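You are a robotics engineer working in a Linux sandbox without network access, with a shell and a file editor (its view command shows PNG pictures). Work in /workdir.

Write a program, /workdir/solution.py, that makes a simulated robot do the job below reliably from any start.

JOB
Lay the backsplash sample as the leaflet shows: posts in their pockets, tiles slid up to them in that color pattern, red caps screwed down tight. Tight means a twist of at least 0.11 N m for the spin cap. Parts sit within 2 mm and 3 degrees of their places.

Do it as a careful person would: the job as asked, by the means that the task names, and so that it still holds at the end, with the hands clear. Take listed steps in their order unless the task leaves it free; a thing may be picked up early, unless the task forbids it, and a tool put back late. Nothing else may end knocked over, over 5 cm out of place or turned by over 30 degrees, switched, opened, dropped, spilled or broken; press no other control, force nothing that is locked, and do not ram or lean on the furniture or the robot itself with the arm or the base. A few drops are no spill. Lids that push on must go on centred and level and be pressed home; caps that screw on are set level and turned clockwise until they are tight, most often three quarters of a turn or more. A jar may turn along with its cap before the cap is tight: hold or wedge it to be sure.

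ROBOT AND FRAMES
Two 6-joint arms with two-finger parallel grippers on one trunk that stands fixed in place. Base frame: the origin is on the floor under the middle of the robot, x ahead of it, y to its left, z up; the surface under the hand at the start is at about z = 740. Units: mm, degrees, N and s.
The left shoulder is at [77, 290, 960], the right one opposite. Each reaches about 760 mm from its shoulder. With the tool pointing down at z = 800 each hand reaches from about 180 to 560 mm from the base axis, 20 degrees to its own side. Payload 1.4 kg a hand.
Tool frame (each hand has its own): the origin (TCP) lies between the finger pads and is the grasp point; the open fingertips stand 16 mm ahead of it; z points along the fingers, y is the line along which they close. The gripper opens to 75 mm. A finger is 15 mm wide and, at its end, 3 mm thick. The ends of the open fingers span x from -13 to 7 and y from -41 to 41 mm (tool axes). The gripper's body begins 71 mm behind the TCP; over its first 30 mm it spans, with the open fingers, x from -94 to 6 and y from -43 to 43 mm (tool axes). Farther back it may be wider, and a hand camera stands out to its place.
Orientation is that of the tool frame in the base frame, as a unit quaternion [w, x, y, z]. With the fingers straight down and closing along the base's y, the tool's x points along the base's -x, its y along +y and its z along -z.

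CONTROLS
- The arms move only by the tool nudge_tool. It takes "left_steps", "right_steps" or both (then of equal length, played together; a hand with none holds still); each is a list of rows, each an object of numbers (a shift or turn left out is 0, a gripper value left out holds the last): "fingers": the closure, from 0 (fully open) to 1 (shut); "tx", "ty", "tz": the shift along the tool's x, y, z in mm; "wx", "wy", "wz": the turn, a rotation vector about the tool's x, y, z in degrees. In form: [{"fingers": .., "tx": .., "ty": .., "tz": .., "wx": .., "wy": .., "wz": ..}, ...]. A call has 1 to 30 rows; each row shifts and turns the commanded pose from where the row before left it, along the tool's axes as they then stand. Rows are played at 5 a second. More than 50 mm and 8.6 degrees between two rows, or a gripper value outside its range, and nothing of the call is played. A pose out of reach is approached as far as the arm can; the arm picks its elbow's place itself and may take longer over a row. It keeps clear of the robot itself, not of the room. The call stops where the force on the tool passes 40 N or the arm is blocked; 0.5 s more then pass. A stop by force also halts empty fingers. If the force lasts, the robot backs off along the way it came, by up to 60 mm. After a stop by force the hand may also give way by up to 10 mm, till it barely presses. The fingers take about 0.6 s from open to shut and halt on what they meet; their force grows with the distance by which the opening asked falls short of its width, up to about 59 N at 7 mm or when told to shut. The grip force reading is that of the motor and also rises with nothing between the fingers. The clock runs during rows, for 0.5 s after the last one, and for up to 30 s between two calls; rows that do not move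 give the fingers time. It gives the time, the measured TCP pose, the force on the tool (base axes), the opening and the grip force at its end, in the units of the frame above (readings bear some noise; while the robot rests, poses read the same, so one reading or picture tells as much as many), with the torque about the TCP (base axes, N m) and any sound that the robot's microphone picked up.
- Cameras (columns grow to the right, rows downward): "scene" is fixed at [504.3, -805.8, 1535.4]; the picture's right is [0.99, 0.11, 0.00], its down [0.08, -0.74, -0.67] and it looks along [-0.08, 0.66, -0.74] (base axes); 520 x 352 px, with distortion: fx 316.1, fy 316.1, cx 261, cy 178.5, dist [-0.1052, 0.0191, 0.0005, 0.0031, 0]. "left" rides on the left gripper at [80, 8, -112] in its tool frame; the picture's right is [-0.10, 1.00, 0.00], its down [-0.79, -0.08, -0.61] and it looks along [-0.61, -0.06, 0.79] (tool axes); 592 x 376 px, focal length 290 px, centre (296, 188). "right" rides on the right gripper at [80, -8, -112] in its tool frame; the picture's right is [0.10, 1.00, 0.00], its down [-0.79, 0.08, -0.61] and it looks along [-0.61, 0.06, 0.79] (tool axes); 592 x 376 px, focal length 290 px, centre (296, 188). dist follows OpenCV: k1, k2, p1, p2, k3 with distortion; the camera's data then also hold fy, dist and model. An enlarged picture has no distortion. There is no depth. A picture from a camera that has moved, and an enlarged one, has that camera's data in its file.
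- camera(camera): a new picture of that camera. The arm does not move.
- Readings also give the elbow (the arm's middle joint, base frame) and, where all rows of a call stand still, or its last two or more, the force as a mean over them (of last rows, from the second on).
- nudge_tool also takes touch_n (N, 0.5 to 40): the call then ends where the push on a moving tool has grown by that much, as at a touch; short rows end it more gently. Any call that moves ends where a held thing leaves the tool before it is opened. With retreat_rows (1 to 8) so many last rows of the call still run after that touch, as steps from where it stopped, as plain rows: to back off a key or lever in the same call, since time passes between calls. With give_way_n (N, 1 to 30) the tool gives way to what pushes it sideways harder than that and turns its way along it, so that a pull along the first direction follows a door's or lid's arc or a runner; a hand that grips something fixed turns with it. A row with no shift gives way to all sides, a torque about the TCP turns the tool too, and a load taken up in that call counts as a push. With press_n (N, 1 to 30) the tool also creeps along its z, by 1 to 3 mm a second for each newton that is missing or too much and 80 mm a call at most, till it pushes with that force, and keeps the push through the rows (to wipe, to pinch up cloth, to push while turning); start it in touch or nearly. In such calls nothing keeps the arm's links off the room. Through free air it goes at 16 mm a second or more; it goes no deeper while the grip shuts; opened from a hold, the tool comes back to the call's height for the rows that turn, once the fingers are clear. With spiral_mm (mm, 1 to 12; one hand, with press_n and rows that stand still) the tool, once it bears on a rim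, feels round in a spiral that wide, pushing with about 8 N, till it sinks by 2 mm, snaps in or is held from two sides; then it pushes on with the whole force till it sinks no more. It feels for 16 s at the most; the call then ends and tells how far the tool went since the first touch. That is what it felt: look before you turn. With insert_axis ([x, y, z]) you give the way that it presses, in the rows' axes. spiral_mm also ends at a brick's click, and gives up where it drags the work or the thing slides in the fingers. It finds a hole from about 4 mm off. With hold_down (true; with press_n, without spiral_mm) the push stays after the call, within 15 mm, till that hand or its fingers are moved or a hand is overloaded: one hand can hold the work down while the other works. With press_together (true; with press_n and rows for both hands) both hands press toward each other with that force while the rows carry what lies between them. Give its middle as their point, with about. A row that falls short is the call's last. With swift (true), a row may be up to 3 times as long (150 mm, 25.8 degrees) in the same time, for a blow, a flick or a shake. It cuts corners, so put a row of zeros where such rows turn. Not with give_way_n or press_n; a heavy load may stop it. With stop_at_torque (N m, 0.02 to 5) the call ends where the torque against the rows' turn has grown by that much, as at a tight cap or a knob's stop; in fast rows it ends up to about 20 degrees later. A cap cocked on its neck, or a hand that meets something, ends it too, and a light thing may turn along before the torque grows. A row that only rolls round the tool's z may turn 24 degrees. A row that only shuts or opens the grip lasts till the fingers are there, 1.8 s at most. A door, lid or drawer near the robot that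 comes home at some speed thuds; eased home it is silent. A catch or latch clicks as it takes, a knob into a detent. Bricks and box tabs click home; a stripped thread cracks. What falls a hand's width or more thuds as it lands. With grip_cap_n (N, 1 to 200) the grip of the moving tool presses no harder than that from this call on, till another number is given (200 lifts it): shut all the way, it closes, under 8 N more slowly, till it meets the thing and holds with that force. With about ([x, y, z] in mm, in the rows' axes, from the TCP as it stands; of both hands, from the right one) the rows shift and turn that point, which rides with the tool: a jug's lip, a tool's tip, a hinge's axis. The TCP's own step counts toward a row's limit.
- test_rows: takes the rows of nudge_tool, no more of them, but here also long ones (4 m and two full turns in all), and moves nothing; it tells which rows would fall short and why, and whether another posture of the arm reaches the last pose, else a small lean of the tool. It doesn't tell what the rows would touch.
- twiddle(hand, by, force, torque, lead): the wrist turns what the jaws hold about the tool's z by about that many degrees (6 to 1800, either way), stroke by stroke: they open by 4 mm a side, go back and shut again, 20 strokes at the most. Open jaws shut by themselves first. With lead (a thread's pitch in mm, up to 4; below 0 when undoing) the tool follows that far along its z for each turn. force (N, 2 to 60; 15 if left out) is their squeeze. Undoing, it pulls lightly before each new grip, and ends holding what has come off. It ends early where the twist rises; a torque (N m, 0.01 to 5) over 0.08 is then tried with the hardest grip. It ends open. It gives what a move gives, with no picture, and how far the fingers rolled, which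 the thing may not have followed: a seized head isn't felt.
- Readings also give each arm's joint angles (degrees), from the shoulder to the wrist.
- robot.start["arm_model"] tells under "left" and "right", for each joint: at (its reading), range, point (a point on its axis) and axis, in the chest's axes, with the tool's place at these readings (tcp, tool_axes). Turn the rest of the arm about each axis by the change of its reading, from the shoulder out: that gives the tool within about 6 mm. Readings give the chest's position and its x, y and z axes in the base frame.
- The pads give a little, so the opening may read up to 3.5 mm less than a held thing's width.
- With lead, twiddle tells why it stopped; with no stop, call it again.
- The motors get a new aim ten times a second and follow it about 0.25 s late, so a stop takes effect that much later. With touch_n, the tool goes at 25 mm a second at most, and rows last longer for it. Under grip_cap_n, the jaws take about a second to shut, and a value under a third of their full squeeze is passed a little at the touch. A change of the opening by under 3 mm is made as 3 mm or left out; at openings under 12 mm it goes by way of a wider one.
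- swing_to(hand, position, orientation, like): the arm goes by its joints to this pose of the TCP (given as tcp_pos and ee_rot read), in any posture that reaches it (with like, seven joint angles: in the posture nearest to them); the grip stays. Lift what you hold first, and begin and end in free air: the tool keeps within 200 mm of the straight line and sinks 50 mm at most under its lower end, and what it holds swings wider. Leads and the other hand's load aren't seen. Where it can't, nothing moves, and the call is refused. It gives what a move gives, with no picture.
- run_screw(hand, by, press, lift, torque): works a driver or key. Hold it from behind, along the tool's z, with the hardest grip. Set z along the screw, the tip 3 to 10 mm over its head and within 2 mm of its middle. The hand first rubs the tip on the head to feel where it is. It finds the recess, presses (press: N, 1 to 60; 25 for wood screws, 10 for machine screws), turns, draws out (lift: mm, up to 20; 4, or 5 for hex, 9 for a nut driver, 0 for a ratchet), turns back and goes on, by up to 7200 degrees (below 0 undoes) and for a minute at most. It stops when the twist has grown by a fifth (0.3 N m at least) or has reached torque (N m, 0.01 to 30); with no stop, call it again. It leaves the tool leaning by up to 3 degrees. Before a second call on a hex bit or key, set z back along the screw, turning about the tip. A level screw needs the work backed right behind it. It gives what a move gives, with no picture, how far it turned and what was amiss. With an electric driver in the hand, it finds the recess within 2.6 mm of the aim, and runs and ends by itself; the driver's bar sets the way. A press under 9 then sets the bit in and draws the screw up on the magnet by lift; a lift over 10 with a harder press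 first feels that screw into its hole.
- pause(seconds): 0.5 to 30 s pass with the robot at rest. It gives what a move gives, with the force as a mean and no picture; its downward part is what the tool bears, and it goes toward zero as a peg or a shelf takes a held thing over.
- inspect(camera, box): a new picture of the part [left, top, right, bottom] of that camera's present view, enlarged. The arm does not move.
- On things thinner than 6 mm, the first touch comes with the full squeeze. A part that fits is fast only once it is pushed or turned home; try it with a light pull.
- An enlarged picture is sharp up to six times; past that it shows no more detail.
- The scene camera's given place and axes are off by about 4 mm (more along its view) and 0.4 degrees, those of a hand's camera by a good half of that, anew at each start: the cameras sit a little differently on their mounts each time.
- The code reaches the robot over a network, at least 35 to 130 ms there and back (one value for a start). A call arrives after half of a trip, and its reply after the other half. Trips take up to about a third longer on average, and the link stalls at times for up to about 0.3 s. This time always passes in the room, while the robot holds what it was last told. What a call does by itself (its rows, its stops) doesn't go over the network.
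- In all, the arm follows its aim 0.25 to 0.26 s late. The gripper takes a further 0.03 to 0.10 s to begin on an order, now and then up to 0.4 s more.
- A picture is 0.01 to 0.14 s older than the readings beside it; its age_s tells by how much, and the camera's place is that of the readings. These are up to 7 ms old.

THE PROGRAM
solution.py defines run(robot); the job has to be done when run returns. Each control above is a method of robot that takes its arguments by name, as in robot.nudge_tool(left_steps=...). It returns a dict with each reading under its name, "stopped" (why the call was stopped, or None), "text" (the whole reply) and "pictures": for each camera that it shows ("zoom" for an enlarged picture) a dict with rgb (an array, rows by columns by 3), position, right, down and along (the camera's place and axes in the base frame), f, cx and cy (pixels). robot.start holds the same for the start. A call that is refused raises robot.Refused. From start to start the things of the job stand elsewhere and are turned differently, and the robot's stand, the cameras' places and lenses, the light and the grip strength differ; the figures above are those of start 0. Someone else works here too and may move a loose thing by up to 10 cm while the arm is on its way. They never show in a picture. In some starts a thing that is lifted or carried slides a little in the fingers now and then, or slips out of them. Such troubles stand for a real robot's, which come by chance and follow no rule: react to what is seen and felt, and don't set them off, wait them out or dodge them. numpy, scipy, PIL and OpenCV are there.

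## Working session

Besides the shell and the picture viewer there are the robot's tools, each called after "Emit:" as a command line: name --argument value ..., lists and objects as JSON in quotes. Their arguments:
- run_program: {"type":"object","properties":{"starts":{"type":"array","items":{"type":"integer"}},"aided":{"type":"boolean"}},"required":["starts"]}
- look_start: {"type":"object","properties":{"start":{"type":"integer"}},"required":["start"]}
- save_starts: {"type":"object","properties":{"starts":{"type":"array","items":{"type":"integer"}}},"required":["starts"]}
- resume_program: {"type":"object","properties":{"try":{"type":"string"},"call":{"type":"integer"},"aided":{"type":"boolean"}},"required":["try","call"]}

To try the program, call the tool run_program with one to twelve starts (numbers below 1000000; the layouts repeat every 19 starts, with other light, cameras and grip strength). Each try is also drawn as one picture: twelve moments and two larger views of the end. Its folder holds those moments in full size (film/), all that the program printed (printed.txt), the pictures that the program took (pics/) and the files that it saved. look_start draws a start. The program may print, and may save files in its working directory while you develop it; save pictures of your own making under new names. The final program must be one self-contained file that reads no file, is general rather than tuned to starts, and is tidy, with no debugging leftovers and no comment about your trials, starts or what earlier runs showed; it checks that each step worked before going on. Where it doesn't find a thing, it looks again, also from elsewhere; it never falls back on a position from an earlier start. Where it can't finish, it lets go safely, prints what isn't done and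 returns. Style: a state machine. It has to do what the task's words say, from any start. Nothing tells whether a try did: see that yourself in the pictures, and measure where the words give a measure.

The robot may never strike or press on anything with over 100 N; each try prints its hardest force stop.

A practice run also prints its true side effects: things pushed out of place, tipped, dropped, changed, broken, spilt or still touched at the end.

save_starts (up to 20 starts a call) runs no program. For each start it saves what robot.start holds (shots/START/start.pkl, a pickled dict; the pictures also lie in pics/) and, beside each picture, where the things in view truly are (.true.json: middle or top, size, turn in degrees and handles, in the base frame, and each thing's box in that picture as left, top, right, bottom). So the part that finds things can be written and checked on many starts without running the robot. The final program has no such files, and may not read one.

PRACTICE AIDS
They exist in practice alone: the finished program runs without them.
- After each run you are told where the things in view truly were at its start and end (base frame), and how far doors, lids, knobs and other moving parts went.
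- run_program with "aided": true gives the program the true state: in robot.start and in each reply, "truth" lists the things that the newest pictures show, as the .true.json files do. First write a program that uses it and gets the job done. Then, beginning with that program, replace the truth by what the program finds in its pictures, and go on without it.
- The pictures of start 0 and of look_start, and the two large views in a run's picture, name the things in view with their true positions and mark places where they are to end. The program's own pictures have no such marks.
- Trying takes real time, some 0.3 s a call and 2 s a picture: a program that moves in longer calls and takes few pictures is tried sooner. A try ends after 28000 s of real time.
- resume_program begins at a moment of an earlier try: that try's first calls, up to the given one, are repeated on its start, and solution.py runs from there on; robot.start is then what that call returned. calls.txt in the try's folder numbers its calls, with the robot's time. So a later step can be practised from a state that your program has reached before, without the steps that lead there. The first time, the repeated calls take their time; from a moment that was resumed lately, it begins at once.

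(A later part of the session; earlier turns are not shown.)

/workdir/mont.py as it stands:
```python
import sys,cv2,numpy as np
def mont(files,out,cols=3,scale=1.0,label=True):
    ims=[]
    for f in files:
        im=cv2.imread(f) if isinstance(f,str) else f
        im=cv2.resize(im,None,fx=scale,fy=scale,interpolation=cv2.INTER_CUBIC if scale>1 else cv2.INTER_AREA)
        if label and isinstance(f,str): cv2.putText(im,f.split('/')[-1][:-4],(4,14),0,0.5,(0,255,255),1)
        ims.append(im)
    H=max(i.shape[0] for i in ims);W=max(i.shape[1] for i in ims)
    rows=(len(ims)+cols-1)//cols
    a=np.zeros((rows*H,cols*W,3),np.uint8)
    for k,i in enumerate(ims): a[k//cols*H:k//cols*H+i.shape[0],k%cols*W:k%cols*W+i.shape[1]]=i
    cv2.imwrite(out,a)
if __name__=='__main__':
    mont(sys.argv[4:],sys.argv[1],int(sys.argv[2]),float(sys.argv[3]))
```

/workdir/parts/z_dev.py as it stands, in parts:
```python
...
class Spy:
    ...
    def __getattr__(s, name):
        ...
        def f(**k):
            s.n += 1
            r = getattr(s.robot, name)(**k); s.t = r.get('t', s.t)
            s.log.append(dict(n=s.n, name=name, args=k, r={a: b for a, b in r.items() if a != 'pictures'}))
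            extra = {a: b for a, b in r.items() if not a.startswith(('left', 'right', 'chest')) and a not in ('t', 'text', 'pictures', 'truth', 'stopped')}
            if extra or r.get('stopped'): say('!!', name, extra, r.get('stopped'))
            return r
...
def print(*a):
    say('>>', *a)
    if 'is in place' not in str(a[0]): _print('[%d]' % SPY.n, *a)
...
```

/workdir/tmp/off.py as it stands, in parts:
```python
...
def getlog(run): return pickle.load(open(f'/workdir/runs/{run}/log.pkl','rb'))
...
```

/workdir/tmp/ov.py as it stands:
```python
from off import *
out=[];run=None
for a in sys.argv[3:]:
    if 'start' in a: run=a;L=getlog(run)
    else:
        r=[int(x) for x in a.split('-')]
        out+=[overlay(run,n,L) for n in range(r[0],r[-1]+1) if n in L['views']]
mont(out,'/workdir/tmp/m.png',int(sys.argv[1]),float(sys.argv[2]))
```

```bash
cd /workdir && sed -i "s/if extra or r.get('stopped'): say/extra = {a: b for a, b in extra.items() if name == 'nudge_tool' or name == 'swing_to'}\n            if extra or r.get('stopped'): say/" parts/z_dev.py && sed -i '/!! camera\|!! inspect/d' runs/015_start*/log.txt && cat > tmp/mv.py <<'EOF'
from off import *
np.set_printoptions(precision=1)
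L=getlog(sys.argv[1]);a,b=int(sys.argv[2]),int(sys.argv[3])
M={m['n']:m for m in L['moves']}
for l in L['log']:
    if a<=l['n']<=b and l['name']=='nudge_tool':
        h='left' if 'left_steps' in l['args'] else 'right';r=l['r'];m=M.get(l['n'])
        print(l['n'],h[0],len(l['args'][h+'_steps']),r[h+'_tcp_pos'],'F',r[h+'_wrist_force'],'g',r[h+'_finger_gap'],*(('miss',m['miss'],'cmd-q',m['cmd']-m['q']) if m else ()))
EOF
cd tmp; python3 mv.py 015_start0 397 420; python3 ov.py 3 1 015_start0 398-401 338-351 47
```

```text
397 r 17 [534.8, -422.6, 861.0] F [-5.2, 1.2, -0.8] g 61.8
399 r 6 [533.6, -421.2, 813.1] F [3.3, -2.3, 0.2] g 61.8 miss [  1.2  -0.9 -19.   -0.4  -0.   -0.2] cmd-q [ 0.3  2.8  2.7 -4.2 -0.6 -0.4]
400 r 3 [530.6, -419.8, 810.0] F [-2.0, -0.1, 0.3] g 61.8 miss [  4.3  -2.3 -15.9  -0.8  -0.8   0.2] cmd-q [ 0.3  2.7  2.5 -4.6 -0.7 -0.2]
402 r 6 [532.1, -420.1, 785.0] F [1.7, -0.5, 1.2] g 61.8 miss [  3.5  -2.6 -16.   -0.6  -0.8   0.1] cmd-q [-0.   3.   2.1 -4.2 -0.1  0.2]
403 r 3 [529.6, -420.4, 782.6] F [-4.1, 1.4, 0.3] g 61.8 miss [  6.   -2.3 -13.6  -0.7  -1.4   0.2] cmd-q [ 0.1  2.7  2.3 -4.6 -0.5  0.1]
404 r 3 [529.5, -420.5, 782.7] F [-1.5, -0.1, 0.6] g 61.8 miss [  6.1  -2.2 -13.7  -0.6  -1.6   0.1] cmd-q [ 0.   2.6  2.6 -4.9 -0.3  0.1]
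405 r 3 [530.4, -420.0, 783.3] F [0.7, -0.1, -0.2] g 61.8 miss [  5.2  -2.7 -14.2  -0.7  -1.6   0. ] cmd-q [-0.   2.3  3.2 -5.4 -0.   0. ]
406 r 5 [530.8, -420.7, 781.4] F [-2.6, 0.8, 0.2] g 0.0
407 r 3 [530.8, -420.7, 781.4] F [-2.7, 0.9, 0.6] g 0.0
408 r 7 [530.7, -420.1, 856.7] F [1.7, -0.8, -1.7] g 0.0 miss [ -0.6  -0.3 -20.   -0.1  -0.6   0. ] cmd-q [-0.1 -1.6  6.6 -6.1  0.3  0.1]
409 r 6 [533.0, -420.8, 853.0] F [4.8, -3.0, -0.1] g 61.5
411 r 5 [532.4, -421.5, 810.2] F [0.9, -0.3, 1.3] g 61.5 miss [  3.2  -1.3 -15.5  -0.5  -1.1  -0. ] cmd-q [ 0.1  2.   4.1 -5.4 -0.4 -0.1]
412 r 3 [531.2, -420.9, 809.4] F [2.2, -0.1, -0.3] g 61.5 miss [  4.4  -1.9 -14.7  -0.8  -1.3  -0. ] cmd-q [ 0.1  2.   3.9 -5.5 -0.2 -0.1]
414 r 6 [531.9, -421.3, 786.2] F [-0.2, -0.6, 1.5] g 61.5 miss [  4.   -1.4 -16.7  -0.5  -1.1   0.1] cmd-q [ 0.1  2.7  3.2 -5.2 -0.   0.1]
415 r 3 [531.4, -420.7, 785.2] F [-4.8, 2.4, 0.4] g 61.5 miss [  4.5  -2.  -15.7  -0.6  -1.4  -0. ] cmd-q [ 0.   2.4  3.4 -5.4 -0.  -0. ]
416 r 3 [530.9, -420.9, 785.1] F [-2.0, 0.8, 1.1] g 61.5 miss [  5.   -1.8 -15.6  -0.5  -1.5  -0. ] cmd-q [ 0.   2.5  3.3 -5.4  0.1 -0. ]
417 r 3 [531.3, -420.7, 781.7] F [1.9, -0.9, 0.9] g 61.5 miss [  4.6  -2.  -12.2  -0.5  -1.2   0.1] cmd-q [-0.   2.5  2.5 -4.4  0.1  0.1]
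418 r 5 [531.1, -420.7, 780.0] F [1.6, -1.2, -0.1] g 0.0
419 r 3 [531.1, -420.7, 779.9] F [1.5, -0.7, 0.6] g 0.0
420 r 7 [531.3, -420.9, 860.1] F [-1.3, -0.4, -0.4] g 0.0 miss [ -1.    0.5 -23.4  -0.   -0.    0. ] cmd-q [ 0.  -1.4  6.  -5.7  0.1 -0. ]
```

View /workdir/tmp/m.png

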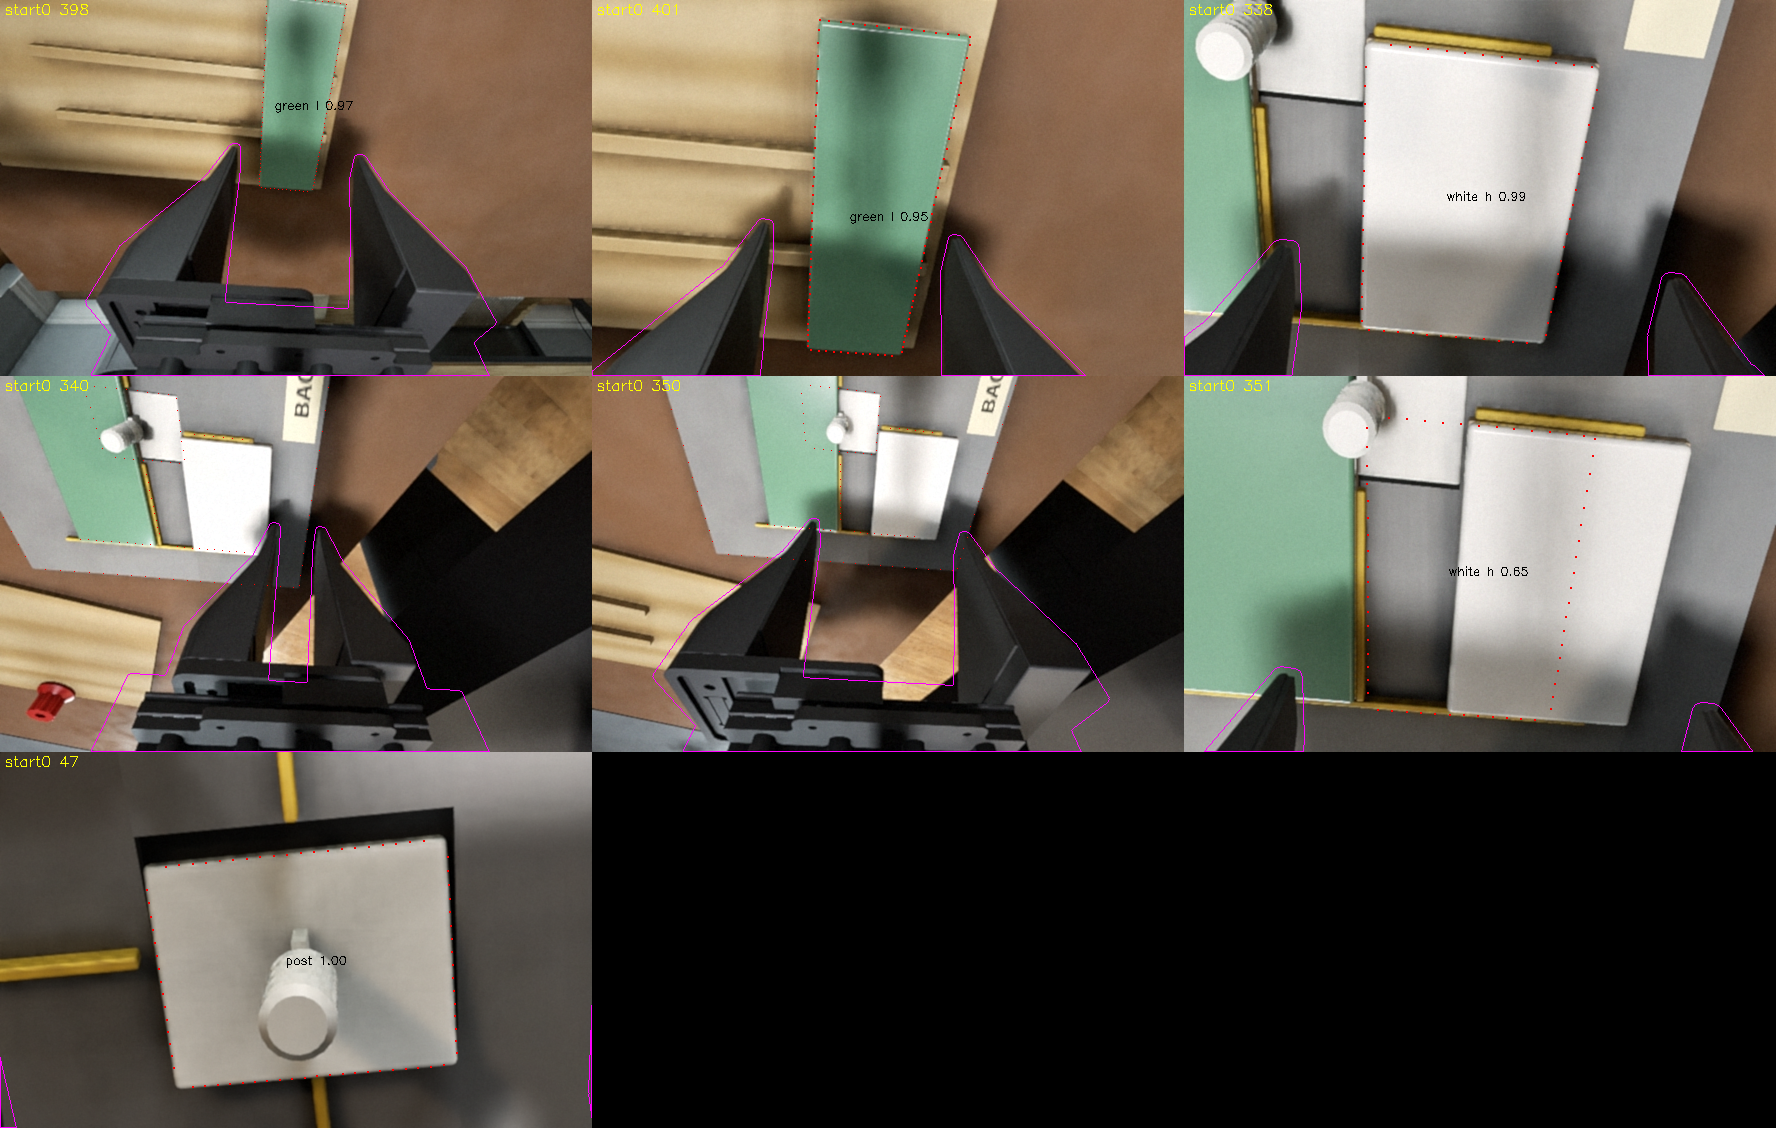

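```bash
cd /workdir && wc -l *.py && cat build.sh && cat a_geom.py b_shapes.py
```

```text
   15 mont.py
 1718 solution.py
 1733 total
#!/bin/bash
# ./build.sh [final]
cd /workdir; cat parts/a_geom.py parts/b_shapes.py parts/c_vision.py parts/d_robot.py parts/e_plan.py parts/f_job.py > solution.py
if [ "$1" != final ]; then cat parts/z_dev.py "$@" >> solution.py; fi
python3 -m py_compile solution.pycat: a_geom.py: No such file or directory
cat: b_shapes.py: No such file or directory
```

```bash
cd /workdir && cat c_vision.py
```

```text
cat: c_vision.py: No such file or directory
```

```bash
cd /workdir && cat d_robot.py
```

```text
cat: d_robot.py: No such file or directory
```

```bash
cd /workdir && cat e_plan.py
```

```text
cat: e_plan.py: No such file or directory
```

```bash
cd /workdir && cat f_job.py z_dev.py
```

```text
cat: f_job.py: No such file or directory
cat: z_dev.py: No such file or directory
```

```bash
cd /workdir/parts && wc -l *.py && cat a_geom.py b_shapes.py
```

```text
  171 a_geom.py
  111 b_shapes.py
  283 c_vision.py
  264 d_robot.py
  319 e_plan.py
  452 f_job.py
  119 z_dev.py
 1719 total
"""Lays the backsplash sample: posts into their pockets, tiles slid up to them, caps screwed down.

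Units are mm, degrees, N and s. A pose is a 4 x 4 matrix; unless said otherwise it is in the base frame.
"""
import itertools
from collections import Counter
from dataclasses import dataclass
from enum import Enum, auto
from functools import lru_cache

import cv2
import numpy as np
from scipy.ndimage import gaussian_filter1d
from scipy.spatial import ConvexHull
from scipy.spatial.transform import Rotation

# ---------------------------------------------------------------- geometry

UP = np.array([0., 0., 1.])
DOWN = np.diag([-1., 1., -1.])


def rot(x=0., y=0., z=0.):
    """The matrix of a rotation vector."""
    return cv2.Rodrigues(np.radians([float(x), float(y), float(z)]))[0]


def rotvec(R):
    return Rotation.from_matrix(R).as_rotvec(degrees=True)


def frame(R=None, p=(0., 0., 0.)):
    T = np.eye(4)
    if R is not None:
        T[:3, :3] = R
    T[:3, 3] = p
    return T


def shift(x=0., y=0., z=0.):
    return frame(p=(x, y, z))


def turn(x=0., y=0., z=0.):
    return frame(rot(x, y, z))


def flat(x, y, z, yaw):
    """The pose of a thing that lies level."""
    return frame(rot(z=yaw), (x, y, z))


def about(point, T):
    """The turn T, made about this point."""
    return shift(*point) @ T @ shift(*-np.asarray(point, float))


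def inv(T):
    return frame(T[:3, :3].T, -T[:3, :3].T @ T[:3, 3])


def apply(T, points):
    return np.asarray(points, float) @ T[:3, :3].T + T[:3, 3]


def twist(T):
    """A pose as its shift and rotation vector."""
    return np.r_[T[:3, 3], rotvec(T[:3, :3])]


def untwist(x):
    return frame(rot(*x[3:]), x[:3])


def yaw_of(T):
    return np.degrees(np.arctan2(T[1, 0] - T[0, 1], T[0, 0] + T[1, 1]))


def tilt_of(T):
    return np.degrees(np.arccos(np.clip(T[2, 2], -1, 1)))


def levelled(T, z):
    return flat(T[0, 3], T[1, 3], z, yaw_of(T))


def wrap(angle, period=360.):
    return (angle + period / 2) % period - period / 2


def norm(v):
    return np.linalg.norm(v, axis=-1)


def apart(A, B):
    """The distance between two poses as seen from above."""
    return norm(A[:2, 3] - B[:2, 3])


def rectangle(length, width, z, x=0., y=0.):
    return np.array([[x + i * length / 2, y + j * width / 2, z] for i, j in ((-1, -1), (1, -1), (1, 1), (-1, 1))])


def circle(radius, z, count=32):
    a = np.arange(count) * 2 * np.pi / count
    return np.c_[radius * np.cos(a), radius * np.sin(a), np.full(count, float(z))]


def block(length, width, low, high):
    return np.r_[rectangle(length, width, low), rectangle(length, width, high)]


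def drum(radius, low, high):
    return np.r_[circle(radius, low), circle(radius, high)]


# ---------------------------------------------------------------- kinematics

SIDE = {'left': 1, 'right': -1}
UPPER_ARM, FOREARM, WRIST_DROP, HAND = 264., (245., 0., 60.), 74., (44., 0., 166.3)
JOINT_LOW = np.array([-148., -88., 24., -88., -88., -118.])
JOINT_HIGH = np.array([148., 118., 175., 88., 88., 118.])


def arm_root(hand):
    return np.array([60., 300. * SIDE[hand], 960.])


def forward(hand, q):
    R = rot(z=q[0])
    p = arm_root(hand) + R @ (20., 0., 0.)
    R = R @ rot(y=q[1])
    p = p + R @ (0., 0., UPPER_ARM)
    R = R @ rot(y=q[2] - 90)
    p = p + R @ FOREARM
    R = R @ rot(y=q[3] - 90)
    p = p + R @ (0., 0., -WRIST_DROP)
    R = R @ rot(x=q[4]) @ rot(z=q[5]) @ DOWN
    return frame(R, p + R @ HAND)


def inverse(hand, T):
    """The joint angles for a pose of the tool, or None where it is out of reach."""
    wrist = T[:3, 3] - T[:3, :3] @ HAND - arm_root(hand)
    swing = np.degrees(np.arctan2(wrist[1], wrist[0]))
    back = rot(z=-swing)
    M = back @ T[:3, :3] @ DOWN
    pitch, side, roll = np.degrees([np.arctan2(M[0, 2], M[2, 2]), np.arcsin(np.clip(-M[1, 2], -1, 1)),
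                                    np.arctan2(M[1, 0], M[1, 1])])
    x, _, z = back @ wrist + rot(y=pitch) @ (0., 0., WRIST_DROP) - (20., 0., 0.)
    forearm = np.hypot(FOREARM[0], FOREARM[2])
    cosine = (x * x + z * z - UPPER_ARM ** 2 - forearm ** 2) / (2 * UPPER_ARM * forearm)
    if abs(cosine) > 1:
        return None
    bend = np.arccos(cosine)
    lift = np.degrees(np.arctan2(x, z) - np.arctan2(forearm * np.sin(bend), UPPER_ARM + forearm * np.cos(bend)))
    elbow = np.degrees(bend + np.arctan2(FOREARM[2], FOREARM[0]))
    return np.array([swing, lift, elbow, pitch + 180 - lift - elbow, side, roll])


def jacobian(hand, q):
    """The tool's shift and turn, in base axes, for a degree of each joint."""
    T = forward(hand, q)
    moved = [forward(hand, q + 0.01 * e) for e in np.eye(6)]
    return np.array([np.r_[M[:3, 3] - T[:3, 3], rotvec(M[:3, :3] @ T[:3, :3].T)] for M in moved]).T / 0.01


def tool_pose(p, yaw=0., pitch=0., side=0.):
    """Fingers down at p; a pitch below 0 points them away from the camera's side."""
    return frame(rot(z=yaw) @ DOWN @ rot(y=pitch) @ rot(x=side), p)


# ---------------------------------------------------------------- what the things look like

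TABLE, BOARD_TOP = 740., 754.
BOARD_SIZE = (370., 200.)
PITCH = 76.4
TILE_WIDTH, TILE_HEIGHT, GLAZE = 50., 8., 2.5
POCKET, POCKET_DEPTH = (35.4, 45.4), 3.5
FOOT, FOOT_HEIGHT, STEM_RADIUS, POST_HEIGHT = (34., 44.), 3., 4.5, 35.5
FLANGE_RADIUS, KNOB_RADIUS, BORE_RADIUS, CAP_HEIGHT = 19., 12.6, 5., 29.
FINGERTIP = 16.3


def share(rgb, weights):
    return rgb @ np.float32(weights) / (rgb.sum(-1) + 24)


def red(rgb):
    return 2.5 * np.clip(share(rgb, (1, -2, 1)), 0.05, 0.33)


def green(rgb):
    return 5 * share(rgb, (-1, 1, 0))


def blue(rgb):
    return 2 * share(rgb, (-1, 0, 1))


def yellow(rgb):
    return 3 * np.minimum(share(rgb, (1, 0, -1)), share(rgb, (0, 1.25, -1.25)))


def pale(rgb):
    return rgb[..., 2] / (rgb[..., 2].mean(-1, keepdims=True) + 25)


def dark(rgb):
    return -np.log(rgb.mean(-1) + 25)


def hollow(rgb):
    return -np.log(rgb[..., 0] + 25)


@dataclass
class Contour:
    """A line to look for: the tone is higher inside a face or a solid, left of an edge, or along a ridge."""
    form: str
    vertices: np.ndarray
    tone: object
    wall: float = 0.


@dataclass
class Shape:
    """A thing's contours and convex solids, in a frame on the middle of its underside (the board's: its top)."""
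    contours: list
    solids: list
    spacing: float
    size: tuple


def tile_shape(length, tone):
    glaze = block(length - 0.5, TILE_WIDTH - 0.5, TILE_HEIGHT - GLAZE, TILE_HEIGHT - 0.3)
    return Shape([Contour('solid', glaze, tone)], [block(length, TILE_WIDTH, 0, TILE_HEIGHT)], 3., (length, TILE_WIDTH))


def rib(a, b):
    return Contour('ridge', np.array([[*a, 2.], [*b, 2.]]), yellow)


def board_shape():
    contours = [rib((-54, 0), (54, 0)), rib((0, 5), (0, 60)), Contour('face', rectangle(*BOARD_SIZE, 0), pale)]
    for s in (-1, 1):
        contours += [rib((s * 2 * PITCH, -60), (s * 2 * PITCH, -5)), rib((s * 2 * PITCH, 5), (s * 2 * PITCH, 60)),
                     rib((s * PITCH, -28), (s * PITCH, -60)), rib((s * 99, 0), (s * 147, 0)),
                     Contour('face', rectangle(*POCKET, 0, x=s * PITCH), dark)]
    return Shape(contours, [], 4., BOARD_SIZE)


SHAPES = {
    'board': board_shape(),
    'post': Shape([Contour('face', rectangle(FOOT[0] - 0.4, FOOT[1] - 0.4, FOOT_HEIGHT), pale, wall=FOOT_HEIGHT)],
                  [block(*FOOT, 0, FOOT_HEIGHT), drum(STEM_RADIUS + 0.5, FOOT_HEIGHT, POST_HEIGHT)], 1.5, FOOT),
    'cap': Shape([Contour('solid', drum(FLANGE_RADIUS, 0, 3), red),
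                  Contour('solid', drum(KNOB_RADIUS, 8, CAP_HEIGHT), red),
                  Contour('face', circle(BORE_RADIUS, CAP_HEIGHT), hollow)],
                 [drum(FLANGE_RADIUS, 0, 3), drum(KNOB_RADIUS, 3, CAP_HEIGHT)], 1.5, (38., 38.)),
    'green long tile': tile_shape(150., green),
    'white long tile': tile_shape(150., pale),
    'white half tile': tile_shape(74., pale),
    'blue half tile': tile_shape(74., blue),
}


def finger_shape(gap):
    """The outline of the two fingers as the hand's camera sees it, in the tool frame."""
    line = np.array([(4.06, 26.2, -50), (4.84, 8.63, -10.6), (5.86, 2.36, 16), (4.91, 0, 16), (-6.74, 0, 14.3),
                     (-20.75, 0, -6), (-38.84, 0, -35)]) + (0, gap / 2, 0)
    return Shape([Contour('edge', line, dark), Contour('edge', line[::-1] * (1, -1, 1), dark)], [], 1., (0., 0.))


def gripper_solids(gap):
    """Convex pieces, in the tool frame, that together cover the gripper."""
    tip = [(6, 0, 16.2), (6, 2.5, 16.2), (-7, 0, 14.5), (-7, 3, 14.5)]
    knee = [(5, 0, -10.6), (5, 8.7, -10.6), (-24, 0, -10.6), (-24, 5, -10.6)]
    root = [(5, 0, -69), (4.2, 26.5, -50), (4.2, 26.5, -69), (-50, 0, -42), (-50, 10, -50), (-60, 0, -69), (-60, 20, -69)]
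    fingers = [(np.array(piece) + (0, gap / 2, 0)) * (1, s, 1) for s in (-1, 1) for piece in (tip + knee, knee + root)]
    return fingers + [block(100, 92, -100, -69) + (-44, 0, 0)]
```

```bash
cd /workdir/parts && cat c_vision.py
```

```text
# ---------------------------------------------------------------- pictures

class View:
    """A picture from a hand's camera, with the readings that go with it."""

    def __init__(self, picture, arm):
        self.rgb = np.asarray(picture['rgb'], np.float32)
        self.f, self.centre = picture['f'], np.array([picture['cx'], picture['cy']])
        self.arm, self.q, self.gap = arm, arm.q.copy(), arm.gap

    @property
    def tool(self):
        return self.arm.true_pose(self.q)

    @property
    def camera(self):
        return self.tool @ self.arm.mount

    def project(self, points):
        """Pixels for points in the camera's frame."""
        return self.centre + self.f * points[..., :2] / np.maximum(points[..., 2:], 5.)

    def sample(self, image, pixels, outside=0):
        x, y = np.float32(pixels[..., 0] - 0.5), np.float32(pixels[..., 1] - 0.5)
        return cv2.remap(image, x, y, cv2.INTER_LINEAR, borderMode=cv2.BORDER_CONSTANT, borderValue=outside)

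    def shade(self, solids, margin):
        """A mask of the pixels that these solids (in the camera's frame) hide, grown by a margin in mm."""
        mask = np.zeros(self.rgb.shape[:2], np.uint8)
        for solid in solids:
            if solid[:, 2].min() > 5:
                hull = cv2.convexHull(np.int32(np.clip(self.project(solid), -9000, 9000)))
                cv2.fillConvexPoly(mask, hull, 255)
                cv2.polylines(mask, [hull], True, 255, int(np.clip(2 * margin * self.f / solid[:, 2].max(), 1, 80)))
        return mask

    def hidden(self, solids=(), margin=1.5):
        """A mask of what the gripper and these solids (in the base frame) hide."""
        from_tool, from_base = inv(self.arm.mount), inv(self.camera)
        return self.shade([apply(from_tool, s) for s in gripper_solids(self.gap)]
                          + [apply(from_base, s) for s in solids], margin)


def trace(contour, T, view, spacing):
    """Points along a contour, as seen with the thing at T in the camera's frame, and their outward normals."""
    ring = contour.vertices
    if contour.form == 'solid':
        ring = ring[cv2.convexHull(np.float32(view.project(apply(T, ring))), clockwise=True, returnPoints=False).ravel()]
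    if contour.form in ('solid', 'face'):
        ring = np.r_[ring, ring[:1]]
    sides = np.diff(ring, axis=0)
    lengths = norm(sides)
    ends = np.cumsum(lengths)
    along = np.arange(spacing / 2, ends[-1], spacing * (2 if ends[-1] > 600 else 1))
    index = np.searchsorted(ends, along)
    left = ends[index] - along
    keep = (lengths[index] < 10) | (np.minimum(left, lengths[index] - left) > 1.5)
    index, left = index[keep], left[keep]
    tangents = sides[index] / lengths[index, None]
    points = ring[index + 1] - tangents * left[:, None]
    step = view.project(apply(T, points + 0.1 * tangents)) - view.project(apply(T, points))
    return points, np.c_[-step[:, 1], step[:, 0]] / (norm(step)[:, None] + 1e-9)


def match(shape, T, view, mask, reach):
    """Searches across each contour, within reach (mm). Gives points, normals, found pixels and strengths."""
    rows = []
    for number, contour in enumerate(shape.contours):
        points, normals = trace(contour, T, view, shape.spacing)
        seen = apply(T, points)
        pixels = view.project(seen)
        covers = [c.vertices for c in shape.contours if c.form == 'solid' and c is not contour]
        covers = covers if contour.form == 'solid' else shape.solids[1:] if contour.wall else []
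        blind = mask | view.shade([apply(T, c) for c in covers], 1.) if covers else mask
        free = (view.sample(blind, pixels[None], 255)[0] == 0) & (seen[:, 2] > 30) if len(points) else []
        if not np.any(free):
            continue
        points, normals, seen, pixels = points[free], normals[free], seen[free], pixels[free]
        scale = view.f / np.median(seen[:, 2])
        blur = max(0.7, 0.3 * scale)
        pad = 3 * blur + scale * (4 if contour.form == 'ridge' else contour.wall)
        offsets = np.arange(-np.ceil(reach * scale + pad), np.ceil(reach * scale + pad) + 0.1, 0.5)
        rays = pixels[:, None] + offsets[:, None] * normals[:, None]
        tone = contour.tone(view.sample(view.rgb, rays))
        blocked = view.sample(blind, rays, 255) > 0
        if contour.form == 'ridge':
            width = max(1.6 * scale, 1.)
            score = 2.5 * (gaussian_filter1d(tone, 1.5 * width, axis=1) - gaussian_filter1d(tone, 4 * width, axis=1))
        else:
            score = -5 * blur * gaussian_filter1d(tone, 2 * blur, axis=1, order=1)
        score[cv2.dilate(np.uint8(blocked), np.ones((1, 2 * int(2 * blur) + 1))) > 0] = 0
        if contour.wall:
            drop = ((view.project(apply(T, points - contour.wall * UP)) - pixels) * normals).sum(1)
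            lower = np.minimum(np.arange(len(offsets)) + np.int32(2 * np.maximum(drop, 0))[:, None], len(offsets) - 1)
            score = np.sqrt(np.maximum(score, 0) + 0.003)
            score = (0.6 * score + 0.4 * np.take_along_axis(score, lower, 1)) ** 2
        near = np.exp(-0.5 * (offsets / (reach * scale)) ** 2) * (abs(offsets) <= 1.2 * reach * scale + 1)
        peak = np.pad((score[:, 1:-1] >= score[:, :-2]) & (score[:, 1:-1] > score[:, 2:]), ((0, 0), (1, 1)))
        best = np.clip((score * near * peak).argmax(1), 1, len(offsets) - 2)
        a, b, c = (score[np.arange(len(best)), best + k] for k in (-1, 0, 1))
        found = offsets[best] + 0.25 * np.clip((a - c) / np.minimum(a - 2 * b + c, -1e-9), -1, 1)
        strength = np.clip(b / 0.12, 0, 1) * (b > 0.04) * (near[best] > 0)
        rows.append(np.c_[points, normals, pixels + found[:, None] * normals, strength, np.full(len(b), number)])
    return np.concatenate(rows) if rows else np.zeros((0, 9))


@dataclass
class Fit:
    """A measured pose. Support is the share of the contour in sight that agrees with it, length that part in mm."""
    pose: np.ndarray
    support: float
    length: float
    information: np.ndarray
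    surprise: float = 0.

    def good(self, support=0.6, length=40.):
        return self.support >= support and self.length >= length

    def doubt(self):
        """The standard deviations of the pose, along and about its own axes."""
        return np.sqrt(np.diag(np.linalg.inv(self.information)))


def fit(shape, views, guess, spread, reaches=(6, 3, 1.5, 1), covers=(), masks=None):
    """Moves a shape from the guess, which is good to this spread in its own axes, onto its edges in the pictures."""
    masks = masks or [view.hidden(covers) for view in views]
    cameras = [inv(view.camera) for view in views]
    prior = np.diag(1 / np.square(np.asarray(spread, float)))
    pose, information, agree = guess, prior, np.zeros(0)
    for reach in reaches:
        found = [match(shape, C @ pose, view, mask, reach) for C, view, mask in zip(cameras, views, masks)]
        if sum(len(m) for m in found) < 6:
            return Fit(guess, 0., 0., prior)
        for slack in (0.5, 0.3, 0.2, 0.15):
            information, gradient, agree = prior.copy(), prior @ twist(inv(guess) @ pose), []
            for C, view, m in zip(cameras, views, found):
                T = C @ pose
                seen = apply(T, m[:, :3])
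                depth = seen[:, 2]
                miss = ((view.project(seen) - m[:, 5:7]) * m[:, 3:5]).sum(1) * depth / view.f
                pull = np.c_[m[:, 3:5], -(m[:, 3:5] * seen[:, :2]).sum(1) / depth] @ T[:3, :3]
                J = np.c_[pull, np.radians(np.cross(m[:, :3], pull))]
                noise = np.hypot(0.25, 0.6 * depth / view.f)
                weight = m[:, 7] / noise ** 2 / 2 / (1 + (miss / np.maximum(slack * reach, 0.7 * noise)) ** 2)
                information += J.T @ (J * weight[:, None])
                gradient += J.T @ (miss * weight)
                agree.append((m[:, 7] > 0) & (abs(miss) < 1.5 * noise))
            pose = pose @ untwist(-np.linalg.solve(information, gradient))
            agree = np.concatenate(agree)
    off = twist(inv(guess) @ pose)
    return Fit(pose, agree.mean(), agree.sum() * shape.spacing / len(views), information, np.sqrt(off @ prior @ off))


# ---------------------------------------------------------------- finding things

WORK_AREA = ((130., 760.), (-790., 560.))


class Plan:
    """A picture laid out flat at a height, as seen from above: rows run along y, columns along x."""

    def __init__(self, view, z, step=1., covers=(), radius=430.):
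        self.step, self.z, self.eye = step, z, view.camera[:3, 3]
        axes = [np.arange(max(low, c - radius), max(min(high, c + radius), low + 9), step)
                for (low, high), c in zip(WORK_AREA, self.eye)]
        self.origin = np.array([axes[0][0], axes[1][0]])
        x, y = np.meshgrid(*axes)
        seen = apply(inv(view.camera), np.dstack([x, y, np.full(x.shape, z)]))
        pixels = view.project(seen)
        self.rgb = view.sample(cv2.GaussianBlur(view.rgb, (0, 0), 0.6), pixels)
        self.valid = (view.sample(view.hidden(covers), pixels, 255) == 0) & (seen[..., 2] > 30)
        self.valid[[0, -1]] = self.valid[:, [0, -1]] = False
        self.rim = cv2.dilate(np.uint8(~self.valid), np.ones((5, 5))) > 0

    def blobs(self, mask, opening):
        """Rectangles round the patches of a mask: pose, length, width, fill, and the share of outline cut off."""
        kernel = cv2.getStructuringElement(cv2.MORPH_ELLIPSE, (opening, opening))
        mask = cv2.morphologyEx(np.uint8(mask & self.valid), cv2.MORPH_OPEN, kernel)
        for outline in cv2.findContours(mask, cv2.RETR_EXTERNAL, cv2.CHAIN_APPROX_NONE)[0]:
            if 60 < len(outline) < 600:
                centre, (a, b), angle = cv2.minAreaRect(outline)
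                pose = flat(*(self.origin + self.step * np.array(centre)), self.z, angle + 90 * (b > a))
                cut = self.rim[outline[:, 0, 1], outline[:, 0, 0]].mean()
                yield pose, max(a, b) * self.step, min(a, b) * self.step, cv2.contourArea(outline) / (a * b + 1), cut

    def masks(self, kind):
        rgb = self.rgb
        if kind == 'cap':
            return [(share(rgb, (1, -2, 1)) > level) & (rgb[..., 0] > 1.6 * rgb[..., 2]) for level in (0.19, 0.25)]
        if 'green' in kind:
            tint = np.minimum(share(rgb, (-1, 1, 0)), share(rgb, (0, 1, -1)) + 0.01)
            return [tint > level for level in (0.012, 0.03, 0.06)]
        if 'blue' in kind:
            tint = np.minimum(share(rgb, (-0.5, 0, 0.5)), share(rgb, (0, -1, 1)))
            return [tint > level for level in (0.02, 0.05, 0.09)]
        warmth = share(rgb, (1, 0, -1))
        plain = (share(rgb, (-1, 1, 0)) < 0.035) & (warmth > -0.08)
        return [plain & (warmth < limit) & (rgb[..., 2] > level)
                for limit, levels in ((0.1, (45, 70, 95, 120, 145, 165, 185, 200, 215)), (0.06, (45, 95)), (0.03, (45, 95)))
                for level in levels]

    def guesses(self, kind):
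        """Rough poses of the patches that have a thing's colour and size."""
        length, width = sorted(SHAPES[kind].size, reverse=True)
        found = []
        for mask in self.masks(kind):
            for pose, a, b, fill, cut in self.blobs(mask, 13 if kind == 'post' else 7):
                if kind == 'cap':
                    fits = 27 < b < 52 and a < 85 and fill > 0.6
                elif kind == 'post':
                    fits = 22 < b < 48 and 30 < a < 62 and fill > 0.7
                else:
                    fits = 0.85 < a / length < 1.2 and 0.8 < b / width < 1.3 and fill > 0.62
                if fits and cut < 0.3:
                    found.append((cut - fill + abs(a / length - 1) + abs(b / width - 1), pose))
        kept = []
        for _, pose in sorted(found, key=lambda f: f[0]):
            if all(apart(pose, other) > 15 for other in kept):
                kept.append(pose)
        return kept


def board_guesses(view, covers=()):
    """Rough poses of the board, from the pattern of its yellow ribs on grey."""
    plan = Plan(view, BOARD_TOP + 2, 1.5, covers)
    tone = np.float32(yellow(plan.rgb))
    around = cv2.morphologyEx(tone, cv2.MORPH_OPEN, np.ones((7, 7)))
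    ribs = np.float32((tone - around > 0.15) & (cv2.dilate(around, np.ones((7, 7))) < 0.25) & ~plan.rim)
    if ribs.sum() < 60:
        return []
    grey = np.float32(((abs(around) < 0.25) - 1.) * plan.valid)
    small = [cv2.resize(image, None, fx=1 / 3, fy=1 / 3, interpolation=cv2.INTER_AREA) for image in (ribs, grey)]
    step, half = 4.5, 48
    near = cv2.GaussianBlur(small[0], (0, 0), 1.)
    best = []
    for yaw in range(0, 360, 4):
        lines, area = np.zeros((2, 2 * half + 1, 2 * half + 1), np.float32)
        spot = lambda points: np.int32(np.round(apply(turn(z=yaw), points)[:, :2] / step + half))
        cv2.polylines(lines, [spot(c.vertices) for c in SHAPES['board'].contours if c.form == 'ridge'], False, 1)
        cv2.fillConvexPoly(area, spot(rectangle(350, 180, 0)), 1)
        score = (cv2.filter2D(near, -1, lines, borderType=cv2.BORDER_CONSTANT)
                 + 0.015 * cv2.filter2D(small[1], -1, area, borderType=cv2.BORDER_CONSTANT))
        _, top, _, place = cv2.minMaxLoc(score)
        best.append((top, flat(*(plan.origin + step * np.array(place) + 1.5), BOARD_TOP, yaw)))
    top, pose = max(best, key=lambda b: b[0])
    return [pose, pose @ turn(z=180)] if top > 3 else []


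def find_board(view, covers=()):
    """The board in one picture, whichever way it lies, or None."""
    fits = [fit(SHAPES['board'], [view], guess, (15, 15, 12, 4, 4, 4), (14, 10, 6, 3, 2), covers)
            for guess in board_guesses(view, covers)]
    fits.sort(key=lambda f: -f.support)
    if fits and fits[0].good(0.7, 450) and fits[0].support > fits[1].support + 0.04:
        return fits[0]
    return None


def refine(kind, views, rough, height, covers=(), slack=1.):
    """Fits a loose thing that stands upright near a rough pose, with its underside at about this height."""
    pose = levelled(rough, height)
    if kind.endswith('tile'):
        return fit(SHAPES[kind], views, pose, (10, 10, 4 * slack, 1.5 * slack, 1.5 * slack, 8), (8, 4, 2, 1.5), covers)
    spread = (10, 10, 4 * slack, 10, 10, 20)
    starts = [pose @ turn(z=90), pose] if kind == 'post' else [pose]
    fits = [fit(SHAPES[kind], views, start, spread, (8, 6, 4, 2.5, 1.5, 1), covers) for start in starts]
    return max(fits, key=lambda f: f.support - 0.04 * f.surprise ** 2)


def find_parts(view, kinds, covers=(), slack=1.):
    """The loose things of these kinds that a picture shows, as pairs of kind and fit."""
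    found, plans = [], {}
    for kind in kinds:
        underside, level = {'post': (744., 747.), 'cap': (744., 757.)}.get(kind, (BOARD_TOP, BOARD_TOP + 7))
        if level not in plans:
            plans[level] = Plan(view, level, covers=covers)
        for rough in plans[level].guesses(kind):
            result = refine(kind, [view], rough, underside, covers, slack)
            if result.good(0.6, 0.9 * sum(SHAPES[kind].size)) and result.surprise < 4:
                found.append((kind, result))
    return found
```

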